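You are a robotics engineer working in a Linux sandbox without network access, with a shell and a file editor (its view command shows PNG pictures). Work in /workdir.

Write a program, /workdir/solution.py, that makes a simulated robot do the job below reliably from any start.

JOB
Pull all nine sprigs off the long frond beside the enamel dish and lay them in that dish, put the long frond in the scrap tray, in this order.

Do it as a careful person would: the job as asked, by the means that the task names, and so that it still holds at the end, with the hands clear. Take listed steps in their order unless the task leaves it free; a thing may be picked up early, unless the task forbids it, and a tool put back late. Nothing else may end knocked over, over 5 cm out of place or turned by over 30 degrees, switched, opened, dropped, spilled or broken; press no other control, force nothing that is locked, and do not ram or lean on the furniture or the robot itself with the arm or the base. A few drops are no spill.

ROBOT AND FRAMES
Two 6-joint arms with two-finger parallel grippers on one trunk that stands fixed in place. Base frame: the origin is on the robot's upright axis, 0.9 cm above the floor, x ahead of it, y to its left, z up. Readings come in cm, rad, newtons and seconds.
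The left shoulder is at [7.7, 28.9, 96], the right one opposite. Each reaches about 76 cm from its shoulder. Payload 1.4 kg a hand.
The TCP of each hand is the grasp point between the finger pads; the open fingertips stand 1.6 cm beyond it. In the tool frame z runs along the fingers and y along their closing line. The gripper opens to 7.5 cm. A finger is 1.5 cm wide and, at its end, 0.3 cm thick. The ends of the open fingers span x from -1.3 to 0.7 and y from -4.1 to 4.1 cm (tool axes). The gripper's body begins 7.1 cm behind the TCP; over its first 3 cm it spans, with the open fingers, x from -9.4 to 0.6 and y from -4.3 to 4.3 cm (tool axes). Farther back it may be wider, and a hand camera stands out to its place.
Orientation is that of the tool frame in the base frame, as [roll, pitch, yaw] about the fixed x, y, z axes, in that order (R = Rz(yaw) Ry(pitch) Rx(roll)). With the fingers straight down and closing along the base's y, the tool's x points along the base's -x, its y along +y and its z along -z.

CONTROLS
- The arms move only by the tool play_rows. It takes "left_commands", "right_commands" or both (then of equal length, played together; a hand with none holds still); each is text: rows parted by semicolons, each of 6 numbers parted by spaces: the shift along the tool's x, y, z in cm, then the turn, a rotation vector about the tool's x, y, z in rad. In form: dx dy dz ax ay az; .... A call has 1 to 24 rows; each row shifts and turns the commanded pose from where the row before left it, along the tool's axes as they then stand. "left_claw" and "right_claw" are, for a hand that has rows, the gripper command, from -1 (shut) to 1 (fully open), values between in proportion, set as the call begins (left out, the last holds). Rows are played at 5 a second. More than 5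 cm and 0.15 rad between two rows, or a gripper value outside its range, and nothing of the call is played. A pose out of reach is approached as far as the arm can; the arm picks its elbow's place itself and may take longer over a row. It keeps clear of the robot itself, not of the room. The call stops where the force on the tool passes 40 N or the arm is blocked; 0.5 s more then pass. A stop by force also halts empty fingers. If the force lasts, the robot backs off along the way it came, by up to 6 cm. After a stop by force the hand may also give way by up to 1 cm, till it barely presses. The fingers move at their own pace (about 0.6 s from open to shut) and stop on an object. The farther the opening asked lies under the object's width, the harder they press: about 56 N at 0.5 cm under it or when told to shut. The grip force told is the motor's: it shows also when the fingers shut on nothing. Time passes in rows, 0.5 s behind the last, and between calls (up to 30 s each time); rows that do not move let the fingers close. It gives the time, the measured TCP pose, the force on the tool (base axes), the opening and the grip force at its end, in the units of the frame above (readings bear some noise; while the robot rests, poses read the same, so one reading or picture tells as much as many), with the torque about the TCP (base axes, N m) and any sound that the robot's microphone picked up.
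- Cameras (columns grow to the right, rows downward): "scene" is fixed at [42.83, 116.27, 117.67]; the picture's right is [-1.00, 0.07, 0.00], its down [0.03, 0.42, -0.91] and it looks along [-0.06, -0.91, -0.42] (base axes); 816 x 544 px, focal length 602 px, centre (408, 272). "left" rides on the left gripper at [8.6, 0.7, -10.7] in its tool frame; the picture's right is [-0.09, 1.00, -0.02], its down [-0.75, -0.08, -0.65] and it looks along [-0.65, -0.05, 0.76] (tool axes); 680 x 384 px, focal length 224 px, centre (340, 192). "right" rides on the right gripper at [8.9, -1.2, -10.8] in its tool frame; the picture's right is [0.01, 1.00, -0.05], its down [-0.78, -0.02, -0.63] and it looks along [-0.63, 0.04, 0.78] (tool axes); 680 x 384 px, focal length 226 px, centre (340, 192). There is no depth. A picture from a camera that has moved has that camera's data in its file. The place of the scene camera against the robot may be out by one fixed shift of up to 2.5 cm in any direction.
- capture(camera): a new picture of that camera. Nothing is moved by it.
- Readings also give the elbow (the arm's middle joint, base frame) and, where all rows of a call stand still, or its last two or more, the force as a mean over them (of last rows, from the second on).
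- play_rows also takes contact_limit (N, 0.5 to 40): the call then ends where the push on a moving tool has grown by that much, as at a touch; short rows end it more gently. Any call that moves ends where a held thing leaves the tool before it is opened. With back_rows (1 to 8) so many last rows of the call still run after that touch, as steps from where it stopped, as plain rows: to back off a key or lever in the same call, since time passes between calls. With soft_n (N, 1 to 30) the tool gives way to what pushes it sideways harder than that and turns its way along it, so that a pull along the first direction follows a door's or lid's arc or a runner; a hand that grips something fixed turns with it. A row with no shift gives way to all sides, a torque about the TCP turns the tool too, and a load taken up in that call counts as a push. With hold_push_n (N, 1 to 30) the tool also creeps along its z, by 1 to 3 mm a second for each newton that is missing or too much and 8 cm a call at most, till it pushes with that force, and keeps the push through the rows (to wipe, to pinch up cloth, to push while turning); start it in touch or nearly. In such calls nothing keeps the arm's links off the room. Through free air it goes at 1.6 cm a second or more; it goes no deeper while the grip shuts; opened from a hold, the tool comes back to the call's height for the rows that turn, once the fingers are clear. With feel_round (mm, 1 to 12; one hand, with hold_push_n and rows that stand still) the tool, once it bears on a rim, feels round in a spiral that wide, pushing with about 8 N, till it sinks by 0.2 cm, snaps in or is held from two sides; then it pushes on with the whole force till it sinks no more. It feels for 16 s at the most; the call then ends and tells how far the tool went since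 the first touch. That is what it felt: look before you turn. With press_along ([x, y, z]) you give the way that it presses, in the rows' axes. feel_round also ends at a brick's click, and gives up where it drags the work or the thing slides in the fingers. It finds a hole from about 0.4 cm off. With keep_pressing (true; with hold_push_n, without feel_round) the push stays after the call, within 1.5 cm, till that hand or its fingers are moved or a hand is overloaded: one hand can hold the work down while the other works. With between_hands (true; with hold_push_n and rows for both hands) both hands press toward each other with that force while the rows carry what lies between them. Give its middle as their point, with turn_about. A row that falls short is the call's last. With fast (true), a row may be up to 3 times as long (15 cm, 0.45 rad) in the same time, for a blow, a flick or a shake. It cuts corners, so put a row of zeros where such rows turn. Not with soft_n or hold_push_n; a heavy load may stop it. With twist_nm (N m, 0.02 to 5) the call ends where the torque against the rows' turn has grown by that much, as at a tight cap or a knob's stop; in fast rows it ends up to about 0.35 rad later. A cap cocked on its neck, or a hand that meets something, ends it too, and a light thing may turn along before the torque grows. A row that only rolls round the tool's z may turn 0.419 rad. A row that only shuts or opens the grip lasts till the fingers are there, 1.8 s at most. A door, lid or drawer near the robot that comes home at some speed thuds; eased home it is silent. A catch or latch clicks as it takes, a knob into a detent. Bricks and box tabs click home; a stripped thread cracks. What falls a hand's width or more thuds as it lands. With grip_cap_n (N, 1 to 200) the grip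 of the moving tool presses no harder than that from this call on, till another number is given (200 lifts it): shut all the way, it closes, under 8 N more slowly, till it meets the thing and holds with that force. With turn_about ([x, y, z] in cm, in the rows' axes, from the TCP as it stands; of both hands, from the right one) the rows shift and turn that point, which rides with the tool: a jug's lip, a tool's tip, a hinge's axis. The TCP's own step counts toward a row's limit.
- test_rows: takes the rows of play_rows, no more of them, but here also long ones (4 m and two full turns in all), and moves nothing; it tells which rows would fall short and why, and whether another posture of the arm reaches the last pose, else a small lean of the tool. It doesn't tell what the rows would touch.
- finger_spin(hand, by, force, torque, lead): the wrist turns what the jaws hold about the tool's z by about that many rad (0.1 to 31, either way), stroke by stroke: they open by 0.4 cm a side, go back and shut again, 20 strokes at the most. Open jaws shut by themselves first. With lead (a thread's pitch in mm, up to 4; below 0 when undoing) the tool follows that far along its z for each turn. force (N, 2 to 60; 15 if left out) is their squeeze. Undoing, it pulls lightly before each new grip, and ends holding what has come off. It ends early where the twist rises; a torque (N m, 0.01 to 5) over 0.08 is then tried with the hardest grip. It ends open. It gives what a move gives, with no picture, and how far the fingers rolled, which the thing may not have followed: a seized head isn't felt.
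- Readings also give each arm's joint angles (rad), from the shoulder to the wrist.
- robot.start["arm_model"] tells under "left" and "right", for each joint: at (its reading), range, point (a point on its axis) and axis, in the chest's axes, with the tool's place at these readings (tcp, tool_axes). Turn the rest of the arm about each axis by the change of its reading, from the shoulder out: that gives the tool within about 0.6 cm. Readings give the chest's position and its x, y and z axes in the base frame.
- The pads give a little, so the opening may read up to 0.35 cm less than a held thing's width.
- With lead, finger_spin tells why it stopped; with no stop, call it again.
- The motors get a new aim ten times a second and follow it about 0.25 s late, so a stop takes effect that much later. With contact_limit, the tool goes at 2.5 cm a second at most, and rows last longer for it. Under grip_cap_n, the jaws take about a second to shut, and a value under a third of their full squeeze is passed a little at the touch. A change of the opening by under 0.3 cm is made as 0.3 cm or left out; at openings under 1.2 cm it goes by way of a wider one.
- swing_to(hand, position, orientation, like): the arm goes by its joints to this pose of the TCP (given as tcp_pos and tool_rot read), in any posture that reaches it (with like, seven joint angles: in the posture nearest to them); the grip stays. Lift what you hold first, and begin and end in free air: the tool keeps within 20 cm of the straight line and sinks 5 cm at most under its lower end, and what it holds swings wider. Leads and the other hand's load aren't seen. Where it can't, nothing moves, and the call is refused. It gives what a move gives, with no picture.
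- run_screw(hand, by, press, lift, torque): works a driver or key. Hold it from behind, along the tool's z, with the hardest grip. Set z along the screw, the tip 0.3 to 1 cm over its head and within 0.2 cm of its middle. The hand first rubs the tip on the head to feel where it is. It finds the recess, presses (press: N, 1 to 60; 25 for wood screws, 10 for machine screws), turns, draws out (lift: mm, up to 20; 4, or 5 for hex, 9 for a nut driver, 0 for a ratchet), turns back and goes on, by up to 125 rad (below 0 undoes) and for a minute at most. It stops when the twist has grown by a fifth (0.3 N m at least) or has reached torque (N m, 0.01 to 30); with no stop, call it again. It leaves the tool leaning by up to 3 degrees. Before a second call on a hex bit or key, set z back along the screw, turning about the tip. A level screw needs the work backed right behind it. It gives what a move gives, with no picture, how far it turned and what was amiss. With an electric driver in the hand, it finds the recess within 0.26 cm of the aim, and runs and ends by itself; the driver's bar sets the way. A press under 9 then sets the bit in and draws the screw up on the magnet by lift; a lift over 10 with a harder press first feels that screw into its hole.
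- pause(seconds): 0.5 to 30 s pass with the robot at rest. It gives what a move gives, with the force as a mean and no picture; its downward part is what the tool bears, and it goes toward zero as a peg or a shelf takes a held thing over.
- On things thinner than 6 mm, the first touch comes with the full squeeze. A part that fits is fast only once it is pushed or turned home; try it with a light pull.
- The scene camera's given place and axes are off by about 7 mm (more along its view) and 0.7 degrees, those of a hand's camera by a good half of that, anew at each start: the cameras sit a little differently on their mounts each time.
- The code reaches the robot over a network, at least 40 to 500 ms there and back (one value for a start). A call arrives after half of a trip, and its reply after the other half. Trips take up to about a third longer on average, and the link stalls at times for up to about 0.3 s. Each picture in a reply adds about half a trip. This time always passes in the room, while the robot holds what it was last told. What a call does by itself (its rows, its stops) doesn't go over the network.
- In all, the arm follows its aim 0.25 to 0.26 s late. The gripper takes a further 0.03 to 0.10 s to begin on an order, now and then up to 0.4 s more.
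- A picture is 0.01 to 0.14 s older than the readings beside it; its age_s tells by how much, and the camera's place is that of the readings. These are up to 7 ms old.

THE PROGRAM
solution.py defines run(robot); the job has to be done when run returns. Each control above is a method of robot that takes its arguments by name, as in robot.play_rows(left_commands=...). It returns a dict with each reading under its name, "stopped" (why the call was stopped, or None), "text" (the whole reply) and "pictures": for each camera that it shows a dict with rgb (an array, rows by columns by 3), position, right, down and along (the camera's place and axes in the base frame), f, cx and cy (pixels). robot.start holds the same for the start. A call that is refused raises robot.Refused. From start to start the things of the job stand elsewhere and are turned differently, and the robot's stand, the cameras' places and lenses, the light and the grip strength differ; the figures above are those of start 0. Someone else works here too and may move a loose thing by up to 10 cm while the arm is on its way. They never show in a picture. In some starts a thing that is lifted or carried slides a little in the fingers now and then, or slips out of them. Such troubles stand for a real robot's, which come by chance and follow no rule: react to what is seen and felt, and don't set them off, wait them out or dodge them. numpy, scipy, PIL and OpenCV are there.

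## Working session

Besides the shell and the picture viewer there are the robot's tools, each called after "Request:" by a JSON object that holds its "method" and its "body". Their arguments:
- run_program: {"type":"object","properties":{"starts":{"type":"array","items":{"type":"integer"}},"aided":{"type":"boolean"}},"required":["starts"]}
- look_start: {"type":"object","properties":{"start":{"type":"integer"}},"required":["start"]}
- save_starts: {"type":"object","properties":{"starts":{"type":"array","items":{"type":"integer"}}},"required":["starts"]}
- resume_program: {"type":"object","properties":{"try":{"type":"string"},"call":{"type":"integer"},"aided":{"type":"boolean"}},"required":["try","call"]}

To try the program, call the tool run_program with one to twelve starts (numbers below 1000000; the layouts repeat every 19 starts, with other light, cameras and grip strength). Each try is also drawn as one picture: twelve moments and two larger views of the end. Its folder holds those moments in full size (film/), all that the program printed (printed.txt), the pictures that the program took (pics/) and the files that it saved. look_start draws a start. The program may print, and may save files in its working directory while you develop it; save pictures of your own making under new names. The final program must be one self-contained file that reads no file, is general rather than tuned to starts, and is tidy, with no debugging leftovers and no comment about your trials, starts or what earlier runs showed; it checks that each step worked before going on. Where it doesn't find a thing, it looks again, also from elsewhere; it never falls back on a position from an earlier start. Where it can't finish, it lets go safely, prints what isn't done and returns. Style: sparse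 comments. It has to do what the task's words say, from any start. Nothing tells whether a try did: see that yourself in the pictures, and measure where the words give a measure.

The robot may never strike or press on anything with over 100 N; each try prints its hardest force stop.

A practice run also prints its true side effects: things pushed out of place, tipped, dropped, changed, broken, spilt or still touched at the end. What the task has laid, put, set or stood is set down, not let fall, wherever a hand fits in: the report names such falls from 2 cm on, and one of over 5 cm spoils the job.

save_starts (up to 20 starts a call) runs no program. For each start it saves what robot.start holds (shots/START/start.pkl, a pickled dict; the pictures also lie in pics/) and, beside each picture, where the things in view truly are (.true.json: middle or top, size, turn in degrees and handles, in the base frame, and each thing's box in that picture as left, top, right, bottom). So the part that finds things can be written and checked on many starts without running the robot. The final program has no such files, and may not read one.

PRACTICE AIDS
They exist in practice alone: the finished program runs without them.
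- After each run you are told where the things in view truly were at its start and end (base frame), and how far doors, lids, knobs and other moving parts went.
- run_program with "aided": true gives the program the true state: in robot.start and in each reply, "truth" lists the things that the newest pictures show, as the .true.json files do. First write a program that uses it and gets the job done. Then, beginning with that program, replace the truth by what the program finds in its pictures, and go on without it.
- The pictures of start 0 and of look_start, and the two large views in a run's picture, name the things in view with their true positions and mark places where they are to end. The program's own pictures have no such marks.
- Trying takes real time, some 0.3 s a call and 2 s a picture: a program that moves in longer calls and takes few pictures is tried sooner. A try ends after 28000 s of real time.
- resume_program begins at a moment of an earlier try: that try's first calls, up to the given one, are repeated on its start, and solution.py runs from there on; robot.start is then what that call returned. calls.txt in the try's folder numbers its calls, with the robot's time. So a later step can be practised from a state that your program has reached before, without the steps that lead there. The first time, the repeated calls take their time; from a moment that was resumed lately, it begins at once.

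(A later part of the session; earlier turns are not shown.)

```bash
cd /workdir; cat parts/p5_plan.py parts/p6_job.py
```

```text
# ---------------------------------------------------------------- planning

CARRY_HEIGHT = 4.6
FINGER_THICKNESS = 0.7


class Grasp:
    """A tool pose in the frame of the thing that it takes."""

    def __init__(self, tool, width, opening, cost):
        self.tool, self.width, self.opening, self.cost = tool, width, opening, cost
        self.tips = tool(FINGERTIP)


def edge_grasps(hull, middle, others, side_leans=(0,)):
    """Ways to take a flat convex piece by its edges, with the fingers clear of other points."""
    edge, ways = polygon_points(hull), []
    for yaw in np.radians(np.arange(0, 180, 7.5)):
        frame = Pose.level(lifted(middle), yaw)
        own, near, options = frame.inverse(edge), frame.inverse(others), []
        for along in np.arange(-1.5, 1.6, 0.25):
            cuts = [own[np.abs(own[:, 0] - along - step) < 0.1, 1] for step in (-0.9, 0, 0.9)]
            if min(len(cut) for cut in cuts) < 2:
                continue
            sides = np.array([(cut.min(), cut.max()) for cut in cuts])
            centre, width = (sides.max() + sides.min()) / 2, np.ptp(sides)
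            beside = np.abs(near[np.abs(near[:, 0] - along) < 1.7, 1] - centre).min(initial=9) - width / 2
            gap = min((FULL_OPENING - width) / 2, (beside - FINGER_THICKNESS) / 2, 1.2)
            slopes = (sides[2] - sides[0]) / 1.8
            if gap > 0.35:
                cost = 6 * (slopes ** 2).sum() + 0.2 * along ** 2 + 4 * (1.2 - gap) ** 2 + 0.2 * width
                options.append((cost, width, width + 2 * gap, yaw, *frame([along, centre, -0.35])))
        ways += sorted(options)[:1]
    return [Grasp(hand_at(tips, yaw + flip, lean, side_lean), width, opening, cost + lean + 20 * side_lean ** 2)
            for cost, width, opening, yaw, *tips in sorted(ways)[:5]
            for flip, lean, side_lean in itertools.product((0, -np.pi), (0.25, 0.4, 0.55), side_leans)]


def stem_grasp(along, yaw, lean, side_lean, below, cost):
    """A grasp across the stem whose lowest finger corner comes that far below the stem."""
    tool = hand_at([along, 0, STEM_RADIUS], yaw, lean, side_lean)
    lowest = tool([[x, 0, FINGERTIP[2]] for x in (-1.3, 0.7)])[:, 2].min()
    down = unit(np.cross([1, 0, 0], tool.R[:, 1]))
    return Grasp(tool.shifted(-(lowest + below) * down / down[2]), 2 * STEM_RADIUS, 2.4, cost)


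def butt_grasps():
    """Holds on a lying frond that keep the hand and its camera as far from the sprigs as they can."""
    return [stem_grasp(along, -np.pi, lean, side_lean, 0, lean + 2 * abs(side_lean) + 20 * side_lean ** 2 + 0.3 * along)
            for along in (2.1, 3.0) for lean in np.arange(-0.55, 0.61, 0.05)
            for side_lean in np.arange(-0.28, 0.29, 0.04)]


def air_grasps(places, leans):
    return [stem_grasp(along, -np.pi, lean, side_lean, 0.8, 0.3 * i + 0.5 * j + 2 * abs(side_lean))
            for i, along in enumerate(places) for j, lean in enumerate(leans) for side_lean in (0, 0.2, 0.4)]


def middle_grasps():
    return [stem_grasp(STEM_LENGTH / 2 + off, yaw, lean, side_lean, 0, 0.2 * abs(off) - lean + 3 * abs(side_lean))
            for off, yaw, lean, side_lean
            in itertools.product((0, -4, 4, 8), (0, -np.pi), (0, 0.15, 0.3), (0, -0.13, 0.13, -0.26, 0.26))]


def upright(hold):
    """A hold about the stem's middle, with the hand facing along x and not leaning aside."""
    R = rot(np.pi * (hold.R[1, 1] < 0) * UP) @ rot([-np.arctan(hold.R[2, 1] / hold.R[1, 1]), 0, 0])
    return Pose(-R @ STEM_MIDDLE, R) @ hold


class Site:
    """The dish and the tray on a free strip of bench, which has tall things along its far side."""

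    def __init__(self):
        self.dish, self.tray, self.strip = Dish(), Tray(), None

    def is_clear(self, tool, opening):
        shape = HandShape(opening)
        along, aside, up = self.strip.inverse(tool(shape.points)).T
        behind = (along > -25) & (aside < -np.interp(up, (4, 9), (14, 11))) & (up < 16)
        rims = np.vstack([vessel.pose(vessel.edge) for vessel in (self.dish, self.tray)])
        return up.min() > 0.3 and not behind.any() and shape.distance(tool, rims) > 0.4

    def plan_meeting(self, holder, in_hand, taker, grasps, outline):
        """Where one arm should hold the frond for the other: (cost, frond's pose, grasp), or None.

        A sprig comes over a free part of the dish if it can, the stem over bare bench.
        """
        hold, now, dish = in_hand.inverse, holder.pose @ in_hand, self.dish
        corners = lifted(convex(outline[:, :2]))
        local = plane_grid((-39, 2), (-9, 12.1), 1 / 1.5, CARRY_HEIGHT).reshape(-1, 3)
        spots, outside = dish.pose(local), dish.edge_distance(local)

        def crowding(grasp):
            holding, taking = HandShape(2 * STEM_RADIUS), HandShape(grasp.opening)
            apart = min(min(taking.distance(tool, hold(holding.points)), holding.distance(hold, tool(taking.points)))
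                        for tool in (grasp.tool, grasp.tool.shifted(5 * UP)))
            return grasp.cost + 1.5 * max(3 - apart, 0) ** 2 if apart > 1.3 else np.inf

        best = (np.inf, None, None)
        for least, grasp in sorted(((crowding(grasp), grasp) for grasp in grasps), key=lambda item: item[0]):
            options = []
            for yaw in self.strip.yaw + np.radians(np.arange(-54, 55, 6)) if least < best[0] else ():
                R = rot(yaw * UP)
                butts = spots - R @ (grasp.tips * [1, 1, 0])
                slack = np.minimum(holder.chain.slack(butts + R @ hold.p, R @ hold.R),
                                   taker.chain.slack(butts + R @ grasp.tool.p, R @ grasp.tool.R))
                farthest = self.strip.inverse(butts[:, None] + corners @ R.T)[..., 1].min(1)
                astray = self.strip.inverse(butts + R @ [STEM_LENGTH / 3, 0, 0])[:, 1]
                backdrop = local + 3 * heading(yaw + hand_yaw(grasp.tool) - dish.pose.yaw)
                exposure = np.clip(outside + 4, 0, 4) if grasp.width > 1 else 0.3 * np.clip(4 - outside, 0, 20)
                cost = (least + exposure + 1.3 * np.clip(5 - dish.room(backdrop), 0, 5) + 0.03 * astray ** 2
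                        + 8 * np.maximum(0.3 - slack, 0) + 0.02 * np.linalg.norm(butts - now.p, axis=1)
                        + np.where((slack > 0.12) & (farthest > -13), 0, np.inf))
                options += [(cost[i], Pose(butts[i], R)) for i in np.argsort(cost)[:8] if cost[i] < best[0]]
            for cost, pose in sorted(options, key=lambda option: option[0]):
                if self.is_clear(pose @ grasp.tool, grasp.opening) and self.is_clear(pose @ hold, 1.0):
                    best = (cost, pose, grasp)
                    break
        return best if best[1] else None

    def plan_laying(self, arm, grasp, hull):
        """Tool pose in the dish's frame for a held sprig: on free floor, filling the dish from its far end."""
        dish, centre, edge = self.dish, lifted(hull.mean(0)), polygon_points(hull, 1.0)
        fingers = grasp.tool([[x, y * (grasp.width / 2 + 0.3), 1.6] for x in (-1.3, 0.7) for y in (-1, 1)])
        footprint = np.vstack([edge, (edge[::3] + centre) / 2, fingers]) - centre
        spots = plane_grid((-10.2, 10.3), (-6, 6.1), 1 / 0.6).reshape(-1, 3)
        outward = heading(arm.bearing(dish.pose.p) - dish.pose.yaw - np.pi / 2)
        options = []
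        for yaw in np.radians(np.arange(0, 360, 10)):
            points = spots[:, None] + footprint @ rot(yaw * UP).T
            inside = dish.edge_distance(points).max(1) < -1.8
            overlap = np.clip(1 - dish.room(points) / 0.5, 0, 1).mean(1)
            packing = -spots[:, 0] - 0.5 * points[..., 0].min(1) - 0.25 * np.abs(spots[:, 1]) + 120 * overlap
            for tilt in (0, 0.1, 0.2):
                R = rot(tilt * outward) @ rot(yaw * UP)
                height = dish.floor + np.maximum(0.15 - (footprint @ R[2]).min(), np.minimum(6 * overlap, 1.5))
                places = spots + R @ (grasp.tool.p - centre) + height[:, None] * UP
                slack = arm.chain.slack(dish.pose(places), dish.pose.R @ R @ grasp.tool.R)
                cost = packing + 12 * tilt + np.where(inside & (slack > 0.1), 0, np.inf)
                options += [(cost[i], Pose(places[i], R @ grasp.tool.R))
                            for i in np.argsort(cost)[:20] if cost[i] < np.inf]
        tools = (tool for _, tool in sorted(options, key=lambda option: option[0]))
        return next((tool for tool in tools if self.is_clear(dish.pose @ tool, grasp.width + 0.5)), None)

    def plan_rest(self, arm, hold):
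        """Pose for a held frond over the strip, as far back from the dish as is needed or can be reached."""
        for back, yaw in itertools.product(range(43, 10, -2), (0, -0.15, -0.3, -0.45)):
            along = self.strip.inverse(self.dish.pose.p)[0] - back
            pose = self.strip @ Pose.level([along, 1, CARRY_HEIGHT], yaw) @ Pose([-14, 0, 0])
            if arm.slack(pose @ hold) > 0.08:
                return pose
        raise Setback("the frond can't be drawn back from the dish")

    def plan_scrapping(self, arm, hold):
        """Tool pose in the tray's frame that lays a stem, held in that way, along the tray's middle."""
        for roll in sorted(np.arange(-0.7, 0.71, 0.1), key=abs):
            tool = Pose((self.tray.floor + STEM_RADIUS) * UP, rot([roll, 0, 0])) @ upright(hold)
            tool = tool.shifted(max(self.tray.floor + 0.3 - tool(FINGERTIP)[2], 0) * UP)
            if arm.slack(self.tray.pose @ tool) > 0.12 and self.is_clear(self.tray.pose @ tool, 1.0):
                return tool
        return None

    def resting_pose(self, pose):
        """How a bare stem comes to lie there on the bench, the dish and the tray."""
        along = np.linspace(-STEM_LENGTH / 2, STEM_LENGTH / 2, 67)
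        middle = Pose.level(lifted(pose(STEM_MIDDLE)[:2], self.strip.p[2]), pose.yaw)
        support = np.zeros(len(along))
        for vessel, filling in ((self.dish, 1.5), (self.tray, 0)):
            distance = vessel.edge_distance((vessel.pose.inverse @ middle)(np.outer(along, [1, 0, 0])))
            support += np.where(distance < -0.7, vessel.floor + filling, vessel.height * (distance < 0))
        height, slope = min(((support - slope * along).max(), slope) for slope in np.linspace(-0.25, 0.25, 51))
        return middle @ Pose(height * UP, rot([0, -slope, 0])) @ Pose([-STEM_LENGTH / 2, 0, 0])

    def stray_leaves(self, view, centre, radius):
        """Leaves of a single sprig that lies near a spot, outside the dish or on its rim; or None."""
        per_cm = 5
        grid = centre + plane_grid(*[(-radius - 10, radius + 10)] * 2, per_cm, SPRIG_HEIGHT / 2)
        leafy = np.nan_to_num(view.sample(view.unhidden(view.leaf), grid)) > 0.55
        leafy = cv2.morphologyEx(np.uint8(leafy), cv2.MORPH_OPEN, disc(1)) > 0
        outside = np.float32(leafy & (self.dish.edge_distance(self.dish.pose.inverse(grid)) > 0)) / per_cm ** 2
        close, wide = (cv2.filter2D(outside, -1, disc(reach * per_cm)) for reach in (3, 10))
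        likely = (close > 3.5) & (wide < 60) & (np.linalg.norm(grid - centre, axis=-1) < radius)
        likely &= self.strip.inverse(grid)[..., 1] > -16
        note("   strays?", close.max(), wide.max(), likely.any())  #dbg
        if not likely.any():
            return None
        spot, points = grid[likely][blur(outside, 1.5 * per_cm)[likely].argmax()], grid[leafy]
        for reach in (3, 3.3, 3.6):
            leaves = points[np.linalg.norm(points - spot, axis=1) < reach]
            spot = leaves.mean(0)
        return leaves
# ---------------------------------------------------------------- the job

SPRIG_GRIP, FIRST_STEM_GRIP, STEM_GRIP = 2.5, 7, 45
# How far the frond may be from its expected pose: along, across, up; roll, pitch, yaw.
SLIGHT_DOUBT = (0.8, 0.8, 0.5, 0.05, 0.03, 0.04)
WIDE_DOUBT = (2.0, 2.0, 2.0, 0.15, 0.1, 0.1)
MOST_STEPS, MOST_SETBACKS_IN_A_ROW = 70, 5


class Job:
    def __init__(self, robot):
        self.left, self.right = Arm(robot, "left"), Arm(robot, "right")
        self.left.other, self.right.other = self.right, self.left
        self.site = Site()
        self.dish, self.tray = self.site.dish, self.site.tray
        self.frond = self.holder = self.placing = self.load = None
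        self.attached = list(range(len(SPRIG_ROOTS)))
        self.laid = self.setbacks = 0
        self.located = self.gathered = False

    @property
    def bench(self):
        return self.dish.pose.p[2]

    @property
    def frond_pose(self):
        """While a hand holds the frond, its placing is kept in that hand's frame."""
        return self.holder.pose @ self.placing if self.holder else self.placing

    @property
    def scrapped(self):
        if self.holder or not (self.gathered and self.located):
            return False
        ends = (self.tray.pose.inverse @ self.placing)([[0, 0, 0], [STEM_LENGTH, 0, 0]])
        return self.tray.edge_distance(ends).max() < 0 and ends[:, 2].max() < self.tray.height / 2

    def set_frond(self, pose, holder):
        self.holder, self.placing = holder, holder.pose.inverse @ pose if holder else pose

    def check_hold(self):
        if self.holder and self.holder.empty:
            self.set_frond(self.holder.last_full @ self.placing, None)
            raise Setback("the frond slipped out of the hand")

    # ---- finding things

    def find_dish(self):
        arm, heights = self.left, (71, 73, 75, 77, 79)
        pose = None if self.setbacks else self.dish.find(arm.look(), heights)
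        for y in (10, 35, -10):
            pose = pose or self.dish.find(arm.look_at([45, y, 75], 0, 36), heights)
        if pose is None:
            raise Setback("the dish wasn't found")
        views = arm.calibrate([arm.look_at(pose.p, yaw, height + 2 * self.setbacks)
                               for yaw, height in ((-0.7, 26), (0, 30), (0.5, 26))])
        poses = [self.dish.find(view, heights) for view in views]
        if None in poses:
            raise Setback("the dish wasn't seen from every side")
        skew, self.dish.pose = wrist_skew(views, poses)
        arm.skew = arm.skew + skew
        note("dish", truth_error(self.dish.pose, name="enamel dish"))  #dbg

    def find_tray(self):
        arm, height = self.left, 30 + 2 * self.setbacks
        for beyond in (41, 52, 30):
            self.tray.pose = self.tray.find(arm.look_at(self.dish.pose.p + [0, beyond, 0], 0, height + 3), [self.bench])
            if self.tray.pose and self.tray.follow(arm.look_at(self.tray.pose.p, self.tray.pose.yaw - np.pi / 2, height)):
                note("tray", truth_error(self.tray.pose, name="scrap tray"))  #dbg
                return
        self.tray.pose = None
        raise Setback("the scrap tray wasn't found")

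    def search_frond(self, near):
        """Rough pose of the lying frond, and the arm that looks at it."""
        for aside in (0, -13, 13, -30, 30):
            spot = lifted(near[:2] + [0, aside], self.bench)
            arm = self.left if spot[1] > 0 and self.frond else self.right
< truncated lines 270-362 >
...ght over a grasp on the frond, by its own camera."""
        goal = (self.frond_pose @ grasp.tool).shifted(above * UP)
        # A lying frond may have been pushed along, so that one pair of sprigs passes for the next.
        least_fit = 0.86 - 0.04 * self.setbacks if self.attached and not self.holder else 0.6
        for _ in range(5):
            arm.settle(goal, within=0.8 * within)
            self.sight_frond(arm.look(), least_fit=least_fit)
            goal = (self.frond_pose @ grasp.tool).shifted(above * UP)
            miss = goal.inverse(arm.pose(FINGERTIP)) - FINGERTIP
            note("   line_up", above, miss, np.degrees(rotvec(goal.R.T @ arm.pose.R)).round(1))  #dbg
            if abs(miss[1]) < within and np.linalg.norm(miss) < 2.5 * within:
                return goal
        raise Setback(f"the {arm.side} hand didn't come into line")

    def close_in(self, arm, grasp, above=0.0):
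        arm.settle(self.line_up(arm, grasp, 3.0, 0.6), within=0.2, tries=2)
        self.line_up(arm, grasp, above, 0.15)

    def grip_stem(self, arm):
        pose = self.frond_pose
        if not 0.1 < arm.grip(FIRST_STEM_GRIP) < 1.0:
            raise Setback(f"the {arm.side} hand missed the stem")
        note("   width", arm.opening)  #dbg
        return pose

    def pick_up_frond(self):
        pose, self.located = self.frond_pose, False
        options = [(grasp.cost + 10, self.right, grasp) for grasp in butt_grasps()]
        if not self.attached:
            options += [(grasp.cost + 5 * (not self.site.is_clear((pose @ grasp.tool).shifted(UP), grasp.opening)),
                         self.left, grasp) for grasp in middle_grasps() if self.left.slack(pose @ grasp.tool) > 0
                        and self.site.plan_scrapping(self.left, grasp.tool)]
        options = [(cost, arm, grasp) for cost, arm, grasp in options if arm.slack((pose @ grasp.tool).shifted(2 * UP)) > 0.03]
        if not options:
            raise Setback("the frond is out of reach")
        _, arm, grasp = min(options, key=lambda option: option[0])
        note("pick", arm.side, grasp.tips, grasp.tool.R[:, 2])  #dbg
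        if np.linalg.norm(arm.other.pose.p - pose(grasp.tips)) < 45:
            arm.other.park(self.bench + 20)
        arm.move((pose @ grasp.tool).shifted(6 * UP))
        arm.open(grasp.opening)
        self.close_in(arm, grasp, 0.4)
        arm.touch_down((self.frond_pose @ grasp.tool).p[2] - 0.6)
        self.set_frond(self.grip_stem(arm), arm)
        tip_up = -0.03 * bool(self.attached) * pose.R[:, 1]
        arm.move(arm.aim.turned(tip_up, arm.aim(FINGERTIP)).shifted(1.5 * UP), 3)
        arm.grip(STEM_GRIP)
        arm.shift(max(self.bench + CARRY_HEIGHT - self.frond_pose(grasp.tips * [1, 0, 0])[2], 0) * UP)
        self.sight_frond(arm.look())

    def carry_frond(self, pose):
        """Level the frond at the new height where it is, then take it there."""
        now, hold = self.frond_pose, self.placing.inverse
        if now([[0, 0, 0], [STEM_LENGTH, 8, 0], [STEM_LENGTH, -8, 0]])[:, 2].min() < pose.p[2] - 0.8:
            self.holder.settle(Pose.level(lifted(now.p[:2], pose.p[2]), now.yaw) @ hold, within=0.4, tries=2)
        self.holder.settle(pose @ hold, 12, within=0.3, tries=2)

    def draw_back(self):
        if self.holder is self.right:
            rest = self.site.plan_rest(self.holder, self.placing.inverse)
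            if np.linalg.norm(rest.p - self.frond_pose.p) > 4:
                self.carry_frond(rest)

    def plan_meeting(self, grasps):
        outline = self.frond.outline(self.attached)
        return self.site.plan_meeting(self.holder, self.placing, self.holder.other, grasps, outline)

    def meet(self, pose, grasp):
        """Bring the frond to a pose and the free hand round the grasp; who makes room goes first."""
        arm = self.holder.other
        note("MEET", arm.side, self.attached[-1:], "cost", grasp.cost, "at", self.dish.pose.inverse(pose(grasp.tips)), np.degrees(pose.yaw), "tips", grasp.tips, np.degrees(hand_yaw(grasp.tool)), grasp.tool.R[2, :2], "w", grasp.width, grasp.opening)  #dbg
        nearing = ((pose @ self.placing.inverse).p - self.holder.pose.p) @ (arm.pose.p - self.holder.pose.p) > 0
        if not nearing:
            self.carry_frond(pose)
        arm.move((pose @ grasp.tool).shifted(5 * UP))
        arm.open(grasp.opening)
        if nearing:
            self.carry_frond(pose)
        self.close_in(arm, grasp)

    def hand_over(self, grasps):
        giver, taker = self.holder, self.holder.other
        plan = self.plan_meeting(grasps)
        if plan is None:
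            raise Setback("the hands can't meet on the stem")
        self.meet(*plan[1:])
        if self.setbacks:
            taker.shift(-0.7 * min(self.setbacks, 2) * UP)
        pose = self.grip_stem(taker)
        taker.grip(STEM_GRIP)
        self.set_frond(pose, taker)
        giver.open(3)
        giver.shift(8 * np.sign((giver.pose.p - taker.pose.p) @ pose.R[:, 0]) * pose.R[:, 0] + 7 * UP, 8)

    def take_butt_back(self):
        self.hand_over(air_grasps([2.1], (-0.85, -0.7)))

    # ---- sprigs

    def pluck(self):
        self.survey()
        if not self.attached:
            return
        arm, sprig = self.left, self.attached[-1]
        hull, others = self.frond.hulls[sprig], self.frond.outline(self.attached[:-1])
        plan = self.plan_meeting(edge_grasps(hull, self.frond.leaves[sprig].mean(0)[:2], others, (0, -0.15, 0.15, -0.3, 0.3)))
        note("plan", sprig, plan and plan[0])  #dbg
        steep_hold = self.placing.R[2, 0] < 0.6
        if sprig < 6 and steep_hold and (plan is None or plan[0] > 12):
            bare = max(self.frond.hulls[i][:, 0].max() for i in self.attached) + 5
            return self.hand_over(air_grasps([min(bare + more, STEM_LENGTH - 1.5) for more in (0, 3, 6, 9)], (0.3, 0.5)))
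        if plan is None:
            raise Setback("the hands can't meet at the next sprig")
        _, pose, grasp = plan
        self.meet(pose, grasp)
        pops = arm.pops
        away = self.frond_pose.R @ unit([1, 0.5 * np.sign(SPRIG_MIDDLES[sprig, 1]), 0])
        self.attached.remove(sprig)
        if arm.grip(SPRIG_GRIP) < 0.5:
            raise Setback("the fingers shut on no sprig")
        width = arm.opening  #dbg
        self.load = arm, grasp, hull
        arm.shift(0.6 * away + 1.7 * UP, 4)
        arm.shift(2.2 * away + 1.6 * UP, 4)
        if arm.pops == pops:
            arm.shift(1.5 * away + 1.5 * UP, 4)
        note("   width", width, arm.opening)  #dbg

    def lay(self):
        arm, grasp, hull = self.load

        def check_load():
            if arm.opening < 0.3:
                self.load = None
                raise Setback("a sprig slipped out of the hand")

        check_load()
        self.draw_back()
        place = self.site.plan_laying(arm, grasp, hull)
        if place is None:
            raise Setback("no place in the dish is within reach")
        note("  LAY", place(FINGERTIP), np.degrees(hand_yaw(self.dish.pose @ place)), place.R[2, 2])  #dbg
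        planned = self.dish.pose @ place
        arm.move(Pose(lifted(planned.p[:2], self.bench + 8), planned.R), 12)
        arm.settle(planned.shifted(3.3 * UP), within=0.6)
        self.follow_dish(arm, arm.look())
        tool = self.dish.pose @ place
        if np.linalg.norm(tool.p - planned.p) > 2.5:
            raise Setback("the dish was moved")
        arm.settle(tool.shifted(3.3 * UP), within=0.35, tries=2)
        arm.settle(tool, within=0.3, tries=1)
        check_load()
        note("   release", arm.pose.p - tool.p, arm.opening)  #dbg
        self.load = None
        self.laid += 1
        arm.open(max(arm.opening + 1.0, grasp.width + 0.4))
        arm.shift(7 * UP, 8)

    def gather(self):
        """Look for a sprig that has come to lie outside the dish, and pick it up."""
        if self.holder is self.left:
            self.bring_stem()
        arm = self.holder.other
        view = self.survey() if arm is self.left else arm.look_at(self.dish.pose.p, 0, 28, 0.42)
        if self.attached:
            return
        leaves = self.site.stray_leaves(view, self.dish.pose.p, 21)
        for along in (-26, -46):
            if leaves is None and self.laid < len(SPRIG_ROOTS):
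                spot = self.site.strip([along, 0, 0])
                view = arm.look_at(spot, 0, 28, 0.42) if arm is self.right else view
                leaves = self.site.stray_leaves(view, spot, 18)
        if leaves is None:
            self.gathered = True
        elif not self.pick_up_sprig(arm, leaves):
            if arm is self.right:
                raise Setback("a loose sprig is out of reach")
            self.take_stem_over()

    def pick_up_sprig(self, arm, leaves):
        """False if the arm can't reach it."""
        bench = Pose(self.bench * UP)
        rim = self.dish.pose(self.dish.edge)
        grasp = None
        for height in (10, 4.5, 4.5):
            hull, middle = convex(leaves[:, :2]), leaves[:, :2].mean(0)
            grasps = edge_grasps(hull, middle, rim, (0, -0.15, 0.15)) or edge_grasps(hull, middle, rim[:0])
            note("STRAY", arm.side, self.dish.pose.inverse(leaves.mean(0)), len(leaves), len(grasps))  #dbg
            grasps.sort(key=lambda way: way.cost + (3 * np.abs(way.tool.R - grasp.tool.R).max() if grasp else 0))
            grasp = next((way for way in grasps if arm.slack(bench @ way.tool) > 0.06
                          and self.site.is_clear((bench @ way.tool).shifted(3 * UP), way.opening)), None)
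            if grasp is None:
                return False
            arm.open(grasp.opening)
            arm.settle((bench @ grasp.tool).shifted(height * UP), 12, within=0.3)
            leaves = self.site.stray_leaves(arm.look(), lifted(middle, self.bench), 4)
            if leaves is None:
                raise Setback("a loose sprig went out of sight")
        tool = bench @ grasp.tool
        on_rim = self.dish.edge_distance(self.dish.pose.inverse(tool.p)) < 2.5
        arm.settle(tool.shifted((3.5 if on_rim else 1.2) * UP), within=0.3, tries=1)
        arm.touch_down(tool.p[2])
        if arm.grip(SPRIG_GRIP) < 0.5:
            raise Setback("the fingers shut on no sprig")
        self.load = arm, grasp, hull
        self.laid -= self.laid == len(SPRIG_ROOTS)
        arm.shift((self.bench + 8 - arm.pose.p[2]) * UP)
        return True

    # ---- the stem

    def take_stem_over(self):
        grasps = air_grasps(STEM_LENGTH / 2 + np.arange(0, 10, 3), (0.3, 0.15, 0.45))
        self.hand_over([grasp for grasp in grasps if self.site.plan_scrapping(self.left, grasp.tool)])

    def bring_stem(self):
        """Carry the stem to where the camera sees the tray's near end; gives the tool's pose in the tray."""
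        arm, hold, strip = self.left, self.placing.inverse, self.site.strip
        place = self.site.plan_scrapping(arm, hold)
        if place is None:
            raise Setback("the scrap tray is out of reach")
        self.right.park(self.bench + 20)
        short = self.tray.pose @ place.shifted([-14, 0, 4.3])
        if np.linalg.norm(short.p - arm.pose.p) > 3:
            arm.settle(Pose(lifted(arm.pose.p[:2], short.p[2]), arm.aim.R), within=0.4, tries=2)
        for along, yaw in ((-6, -np.pi / 2), (6, -0.5)):
            turning = strip @ Pose.level([along, 3.2, 0], yaw) @ upright(hold)
            if hand_yaw(turning) - hand_yaw(arm.pose) > 0.3 and strip.inverse(arm.pose.p)[0] < along:
                arm.move(Pose(lifted(turning.p[:2], short.p[2] + 0.4), turning.R), 12)
        arm.settle(short, 10, within=0.6, tries=1)
        return place

    def scrap_stem(self):
        arm, place = self.left, self.bring_stem()
        planned = self.tray.pose @ place
        if not self.tray.follow(arm.look()):
            self.tray.follow(arm.look_at(self.tray.pose([-6, 0, 0]), self.tray.pose.yaw - 1.0, 34))
            raise Setback("the scrap tray wasn't where it was expected")
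        note("tray", truth_error(self.tray.pose, name="scrap tray"), "stem", truth_error(self.frond_pose))  #dbg
        tool = self.tray.pose @ place
        if np.linalg.norm(tool.p - planned.p) > 3:
            raise Setback("the scrap tray was moved")
        arm.settle(tool.shifted(3.5 * UP), 10, within=0.25)
        arm.settle(tool.shifted(0.4 * UP), within=0.3, tries=1)
        arm.touch_down(tool.p[2] - 0.3)
        note("stem", truth_error(self.frond_pose))  #dbg
        self.set_frond(self.frond_pose, None)
        arm.open(2.0)
        arm.shift(8 * UP, 8)

    # ---- the order of work

    def next_step(self):
        if self.frond is None:
            return self.learn_frond if self.tray.pose else self.find_tray if self.dish.pose else self.find_dish
        if self.load:
            return self.lay
        if self.holder is None:
            return self.pick_up_frond if self.located else self.locate_frond
        if self.attached:
            return self.pluck if self.holder is self.right else self.take_butt_back
        if not self.gathered:
            return self.gather
        return self.scrap_stem if self.holder is self.left else self.take_stem_over

    def back_off(self):
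        for arm in (self.left, self.right):
            laden = self.load and self.load[0] is arm
            rise = self.bench + (8 if laden else 14) - arm.pose.p[2] if self.dish.pose else 0
            if arm is not self.holder and rise > 1:
                if not laden:
                    arm.open(max(arm.opening, 2.5))
                arm.shift(rise * UP, 8)

    def work(self):
        for _ in range(MOST_STEPS):
            try:
                self.check_hold()
                if self.setbacks:
                    self.back_off()
                note("==", self.next_step().__name__)  #dbg
                self.next_step()()
                self.setbacks = 0
            except Setback as setback:
                note("SETBACK", setback)  #dbg
                self.setbacks += 1
                if self.setbacks > MOST_SETBACKS_IN_A_ROW:
                    raise
            if self.scrapped:
                return
        raise Setback("too many steps had to be repeated")

    def let_go(self):
        """Set down whatever the hands hold, and take them clear."""
        for arm in {self.holder, self.load and self.load[0]} - {None}:
            arm.shift(min(self.bench + 5.5 - arm.pose.p[2], 0) * UP)
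            arm.touch_down(self.bench + 2)
            arm.open(arm.opening + 1.5)
        self.holder = self.load = None
        self.back_off()


def run(robot):
    job = Job(robot)
    STATE["job"] = job  #dbg
    try:
        job.work()
    except (Setback, robot.Refused) as trouble:
        note("FAILED", trouble)  #dbg
        sprigs = "" if job.gathered else "not all sprigs are in the dish, and "
        print(f"Not done: {sprigs}the frond isn't in the scrap tray ({trouble}).")
        with contextlib.suppress(Setback, robot.Refused):
            job.let_go()
```

```bash
cd /workdir; sed -n 68,175p parts/p6_job.py
```

```text
                note("tray", truth_error(self.tray.pose, name="scrap tray"))  #dbg
                return
        self.tray.pose = None
        raise Setback("the scrap tray wasn't found")

    def search_frond(self, near):
        """Rough pose of the lying frond, and the arm that looks at it."""
        for aside in (0, -13, 13, -30, 30):
            spot = lifted(near[:2] + [0, aside], self.bench)
            arm = self.left if spot[1] > 0 and self.frond else self.right
            if abs(arm.other.pose.p[1] - spot[1]) < 35:
                arm.other.park(self.bench + 20)
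            view = arm.look_at(spot, 0, 30 + 2 * self.setbacks, 0.4)
            if self.frond:
                self.follow_nearer_vessel(view)
            self.dish.mark_clutter(view)
            rough = spot_frond(view, spot, self.attached, self.placing and self.placing.yaw)
            if rough:
                return rough, arm
        raise Setback("the frond wasn't found")

    def learn_frond(self):
        rough, arm = self.search_frond(self.dish.pose.p - [0, 40, 0])
        middle = rough([18, 0, 0])
        rough = spot_frond(arm.look_at(middle, rough.yaw - 1.0, 28), middle, self.attached)
        if rough is None:
            raise Setback("the frond wasn't found")
        stations = ((0, (5, 16, 26, 36)), (-np.pi / 2, (31, 13)), (-np.pi, (35, 25, 15, 4)))
        views = [arm.look_at(rough([along, 0, 0]), rough.yaw + turn, 20, 0.4)
                 for turn, places in stations for along in places]
        self.frond = Frond(arm.calibrate(views), rough)
        arm.skew = arm.skew + self.frond.skew
        self.set_frond(self.frond.pose, None)
        self.located = True
        row = self.tray.pose.p - middle
        self.site.strip = Pose.level(self.dish.pose.p, np.arctan2(row[1], row[0]))
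        note("learnt", truth_error(self.frond.pose))  #dbg

    def locate_frond(self):
        self.placing, arm = self.search_frond(self.placing(STEM_MIDDLE))
        view = arm.look_at(self.placing(STEM_MIDDLE), self.placing.yaw % np.pi - np.pi / 2, 26)
        self.follow_nearer_vessel(view)
        for _ in range(2):
            self.sight_frond(view, WIDE_DOUBT)
            if not self.attached:
                self.placing = self.site.resting_pose(self.placing)
        self.count_sprigs(view)
        self.located = True
        note("located", truth_error(self.placing), "in tray frame", (self.tray.pose.inverse @ self.placing)([[0, 0, 0], [33, 0, 0]]).ravel(), "tray", truth_error(self.tray.pose, name="scrap tray"))  #dbg

    def sight_frond(self, view, doubt=SLIGHT_DOUBT, least_fit=0.6):
        self.check_hold()
        self.dish.mark_clutter(view)
        about = self.placing.inverse(FINGERTIP) if self.holder else STEM_MIDDLE
        if not self.attached:
            doubt = np.multiply(doubt, [1, 1, 0.02, 0.02, 0.02, 1])
        pose, fit = self.frond.track([view], self.frond_pose, self.attached, about, doubt)
        note("    sight", fit, "x", self.frond.last[0][:3], np.degrees(self.frond.last[0][3:]).round(1), truth_error(pose), "tilt", np.degrees(pose.R[2, :2]).round(1))  #dbg
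        if fit < least_fit:
            raise Setback("the frond isn't where it was expected")
        self.set_frond(pose, self.holder)

    def count_sprigs(self, view):
        leafiness = [self.frond.leafiness(view, self.frond_pose, sprig) for sprig in range(len(SPRIG_ROOTS))]
        note("   leafiness", np.array(leafiness))  #dbg
        before = self.attached  #dbg
        self.attached = [sprig for sprig, leafy in enumerate(leafiness)
                         if leafy > 0.5 or (sprig in self.attached and not leafy < 0.15)]
        if before != self.attached: note("ATTACHED", before, "->", self.attached, np.array(leafiness))  #dbg

    def follow_nearer_vessel(self, view):
        min(self.dish, self.tray, key=lambda vessel: np.linalg.norm(vessel.pose.p - view.tool.p)).follow(view)

    def follow_dish(self, arm, view):
        """Keep up with the dish; if it has gone from the picture, look from higher up."""
        if not self.dish.follow(view):
            for aside in (0, 12, -12):
                if self.dish.follow(arm.look_at(self.dish.pose.p + [0, aside, 0], 0, 28)):
                    raise Setback("the dish was moved")
            raise Setback("the dish wasn't found")

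    def survey(self):
        """Draw the frond back, and look over it and the dish from above."""
        self.draw_back()
        view = self.left.look_at(self.dish.pose([-15, 1, 0]), self.site.strip.yaw - 1.7, 33, 0.44)
        self.follow_dish(self.left, view)
        self.dish.take_stock(view)
        try:
            self.sight_frond(view)
        except Setback:
            self.check_hold()
            if self.setbacks < 1 and self.attached:
                self.sight_frond(self.holder.look(), WIDE_DOUBT)
                self.sight_frond(view)
            elif len(self.attached) > 2:
                raise
        self.count_sprigs(view)
        return view

    # ---- handling the frond

    def line_up(self, arm, grasp, above, within):
        """Bring the hand to a height over a grasp on the frond, by its own camera."""
        goal = (self.frond_pose @ grasp.tool).shifted(above * UP)
        # A lying frond may have been pushed along, so that one pair of sprigs passes for the next.
        least_fit = 0.86 - 0.04 * self.setbacks if self.attached and not self.holder else 0.6
        for _ in range(5):
            arm.settle(goal, within=0.8 * within)
```

```bash
cd /workdir; grep -v -e line_up -e leafiness -e 'sight 0.[89]' runs/015_start68/notes.txt | cut -c1-220 | tail -32; echo ------; grep -v -e line_up -e leafiness -e 'sight 0.[89]' runs/015_start70/notes.txt | cut -c1-220| tail -22
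```

```text
[338 469s]    strays? 0.0 0.0 False
[338 469s]    strays? 29.16 286.88 True
[338 469s] STRAY left [-65.51  -1.21   1.05] 595 90
[338 469s] MEET left [] cost 0.0 at [-27.     4.5    4.01] 100.72 tips [16.5   0.   -0.59] -180.0 [-0.3  0. ] w 0.6 2.4
[363 493s] SETBACK the left hand didn't come into line
[364 495s] == gather
[368 501s]    strays? 1.28 1.28 False
[368 501s]    strays? 0.0 0.0 False
[368 501s]    strays? 29.16 287.64 False
[368 501s] == take_stem_over
[368 501s] MEET left [] cost 0.0 at [-24.     3.     4.01] 94.72 tips [16.5   0.   -0.59] -180.0 [-0.3  0. ] w 0.6 2.4
[395 529s]    width 0.49
[398 533s] == scrap_stem
[404 545s]    vessel not seen Tray (np.int64(35), np.int64(46), np.float64(0.21))
[406 548s]    vessel not seen Tray (np.int64(141), np.int64(149), np.float64(0.4))
[406 548s] SETBACK the scrap tray wasn't where it was expected
[406 548s] == scrap_stem
[410 555s]    vessel not seen Tray (np.int64(33), np.int64(44), np.float64(0.26))
[412 558s]    vessel not seen Tray (np.int64(138), np.int64(147), np.float64(0.43))
[412 558s] SETBACK the scrap tray wasn't where it was expected
[412 558s] == scrap_stem
[415 564s] tray ERR [0.15 0.97 0.01] yaw 0.5 truetilt 0 stem ERR [ 0.54 -7.45  0.3 ] yaw 4.0 truetilt 24
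[419 569s]      SHORT left [0.9  0.42 1.12] 0.36
[420 570s]      SHORT left [0.9  0.41 1.19] 0.36
[421 571s]      SHORT left [0.87 0.45 1.42] 0.36
[422 572s]      SHORT left [0.87 0.45 1.67] 0.36
[423 572s]    touched True 0.88
[423 572s] stem ERR [ 0.13 -7.13  0.09] yaw 4.0 truetilt 25
[425 575s] == locate_frond
[427 579s]    spot 0.75 [54.33 75.67 75.56] -91.4
[429 582s] located ERR [0.73 0.32 0.04] yaw 0.2 truetilt 0 in tray frame [ 18.21  -1.04   0.07 -14.74   0.72   0.07] tray ERR [1.53 0.38 0.33] yaw 0.2 truetilt 0
[429 582s] cpu 99.23
------
[391 557s]   LAY [-0.68  4.22  1.71] 38.55 -0.81
[398 568s]    release [-0.17 -0.09  0.2 ] 4.45
[400 571s] == gather
[402 573s]     sight 0.71 x [-0.57  1.11 -0.  ] [-0. -0.  0.] ERR [-1.58 -2.21 -0.15] yaw -3.6 truetilt 2 tilt [-0.3 -0.1]
[402 573s]    strays? 0.0 0.0 False
[402 573s]    strays? 0.0 0.0 False
[402 573s]    strays? 29.16 239.12 True
[402 573s] STRAY left [-62.01   0.72   0.74] 501 90
[402 573s] MEET left [] cost 0.0 at [-19.5    1.5    4.01] 92.05 tips [16.5   0.   -0.59] -180.0 [-0.3  0. ] w 0.6 2.4
[429 606s]    width 0.51
[432 611s] == gather
[439 628s]    strays? 0.24 0.32 False
[441 630s]    strays? 0.0 0.0 False
[443 632s]    strays? 29.08 130.56 False
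[443 632s] == scrap_stem
[445 634s] tray ERR [ 0.74  2.   -0.13] yaw -3.9 truetilt 0 stem ERR [-0.63 -1.65 -0.07] yaw -2.9 truetilt 4
[451 642s]    touched True 0.78
[451 642s] stem ERR [-0.81 -1.22  0.17] yaw -2.8 truetilt 4
[453 644s] == locate_frond
[455 647s]    spot 0.71 [41.19 60.88 75.61] -101.81
[457 651s] located ERR [-0.8   0.01 -0.06] yaw -2.4 truetilt 0 in tray frame [ 17.31   0.23   0.64 -15.68  -0.76   0.64] tray ERR [ 0.07  0.96 -0.25] yaw -4.1 truetilt 0
[457 651s] cpu 92.66
```

View /workdir/runs/015_start68/film.png

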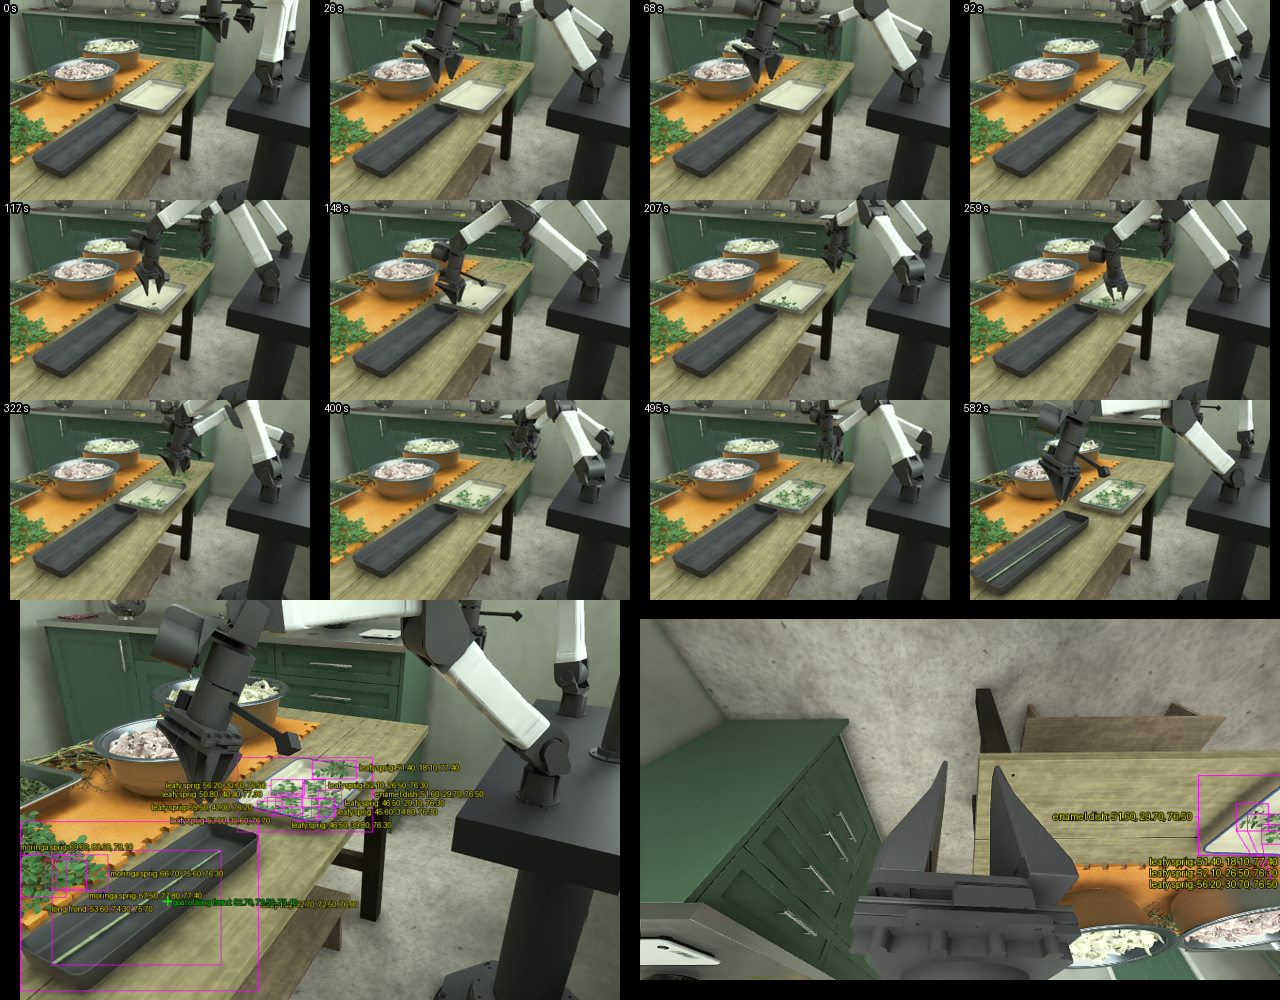

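```bash
cd /workdir; grep -v -e line_up -e leafiness -e 'sight 0.[89]' runs/015_start68/notes.txt | cut -c1-200 | head -90
```

```text
[0 0s] == find_dish
[7 7s]    camera shift left [-0.56 -0.1   0.25]
[7 7s]    skew [ 1.19 -1.16 -0.07] misses 0.36
[7 7s] dish ERR [ 0.16 -0.01  0.04] yaw 0.5 truetilt 0
[7 7s] == find_tray
[11 13s] tray ERR [2.5  0.2  0.63] yaw 1.1 truetilt 0
[11 13s] == learn_frond
[13 16s]    spot 0.69 [ 54.36 -13.21  75.64] 109.34
[15 21s]    spot 0.7 [ 54.66 -13.79  75.64] 109.34
[35 43s]    camera shift right [-0.22 -0.21  0.09]
[35 43s]    BA 477 321 [ 0.13 -0.05  0.85] 0.44
[35 43s]    plane [0.33 0.83] -0.04 110 0.26
[35 43s]    stem [-0.   -0.65  0.3 ] 0.15 0.17
[35 43s]    learnt likeness [0.97 0.98 0.98 0.98 0.97 0.97 0.96 0.97 0.98 0.98]
[35 43s] learnt ERR [ 0.06 -0.26 -0.03] yaw 0.1 truetilt 0
[35 43s] == pick_up_frond
[35 43s] pick right [ 2.1  -0.01  0.21] [-0.3  -0.08 -0.95]
[48 74s]    touched True 0.59
[50 77s]    width 0.49
[54 80s] == pluck
[57 87s] plan 8 1.57
[57 87s] MEET left [8] cost 1.21 at [-10.5    6.     4.25] 100.72 tips [36.61  0.03 -0.35] 165.0 [-0.25  0.  ] w 4.2 6.58
[71 106s]      HEARD play_rows heard: pop
[71 106s]    width 3.86 3.73
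[71 106s] == lay
[72 108s]   LAY [9.81 4.12 0.72] -31.6 -0.97
[78 114s]    release [0.01 0.02 0.04] 3.73
[80 117s] == pluck
[82 119s] plan 7 5.88
[82 119s] MEET left [7] cost 2.91 at [-12.     6.     4.25] 94.72 tips [32.33  3.55 -0.35] -142.5 [-0.25  0.  ] w 4.38 6.47
[95 139s]      HEARD play_rows heard: pop
[96 140s]    width 4.32 4.32
[96 140s] == lay
[97 142s]   LAY [ 9.63 -3.17  0.72] 10.84 -0.97
[103 149s]    release [ 0.12 -0.04 -0.02] 4.32
[105 151s] == pluck
[107 154s] plan 6 3.89
[107 154s] MEET left [6] cost 3.2 at [-10.5    6.     4.25] 106.72 tips [32.29 -4.4  -0.35] -52.5 [-0.25  0.  ] w 3.71 5.99
[118 171s]      FORCE left 3.27 13.3
[120 173s]      HEARD play_rows heard: pop
[121 175s]    width 3.17 3.17
[121 175s] == lay
[122 176s]   LAY [10.52 -1.42  0.72] 80.9 -0.97
[128 183s]      SHORT left [0.74 0.12 2.17] 0.62
[128 183s]    release [0.44 0.1  0.91] 3.14
[130 186s] == pluck
[132 190s] plan 5 5.93
[132 190s] MEET left [5] cost 1.87 at [-33.     7.5    4.25] 94.72 tips [24.41  2.99 -0.35] -103.92 [-0.24 -0.15] w 4.62 6.82
[148 212s]      HEARD play_rows heard: pop
[149 213s]    width 3.93 3.96
[149 213s] == lay
[149 213s]   LAY [ 5.45 -2.01  1.11] -10.68 -0.96
[155 221s]    release [-0.03 -0.06 -0.06] 3.96
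[157 223s] == pluck
[159 226s] plan 4 4.86
[159 226s] MEET left [4] cost 2.28 at [-10.5    6.     4.25] 106.72 tips [24.79 -4.08 -0.35] -58.92 [-0.24 -0.15] w 4.45 6.39
[172 245s]      FORCE left 4.06 14.4
[175 249s]      HEARD play_rows heard: pop
[176 250s]    width 3.86 3.86
[176 250s] == lay
[177 253s]   LAY [4.59 4.36 1.1 ] -45.49 -0.96
[182 259s]    release [-0.17 -0.08 -0.17] 3.73
[184 262s] == pluck
[186 264s] plan 3 None
[186 264s] MEET left [3] cost 0.3 at [-27.     4.5    4.01] 94.72 tips [28.    0.   -0.59] -180.0 [-0.3  0. ] w 0.6 2.4
[196 276s]     sight 0.76 x [-0.52  0.09  0.12] [0.5 0.6 0. ] ERR [-0.01 -1.03  0.35] yaw 0.4 truetilt 1 tilt [-0.3 -0.2]
[199 278s]     sight 0.79 x [ 0.04 -0.    0.09] [-1.  1.  0.] ERR [-0.03 -0.99  0.19] yaw 0.4 truetilt 1 tilt [-1.4 -1.2]
[201 282s]    width 0.49
[204 286s] == take_butt_back
[204 286s] MEET right [3] cost 0.0 at [-39.     3.     4.78] 88.72 tips [2.1  0.   0.18] -180.0 [0.75 0.  ] w 0.6 2.4
[217 301s]    width 0.49
[220 305s] == pluck
[226 312s] plan 3 3.4
[226 312s] MEET left [3] cost 1.25 at [-10.5    6.     4.25] 100.72 tips [16.78  4.03 -0.35] -112.5 [-0.25  0.  ] w 4.6 6.82
[242 335s]      HEARD play_rows heard: pop
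[243 337s]    width 4.03 4.03
[243 337s] == lay
[245 341s]   LAY [ 0.47 -5.04  0.72] -99.2 -0.97
[251 348s]    release [-0.08  0.04 -0.09] 4.03
[253 350s] == pluck
[255 354s] plan 2 3.5
[255 354s] MEET left [2] cost 2.05 at [-9.    4.5   4.25] 106.72 tips [16.56 -3.18 -0.35] -75.0 [-0.25  0.  ] w 5.1 6.82
[270 375s]      HEARD play_rows heard: pop
[271 376s]    width 4.55 4.55
[271 376s] == lay
[273 380s]   LAY [-1.02  4.55  0.72] 108.3 -0.97
[279 387s]    release [-0.16  0.02 -0.14] 4.55
[281 390s] == pluck
[283 393s] plan 1 6.68
[283 393s] MEET left [1] cost 2.49 at [-39.     6.     4.25] 82.72 tips [ 8.76  3.66 -0.35] -110.07 [-0.52 -0.15] w 4.92 7.27
```

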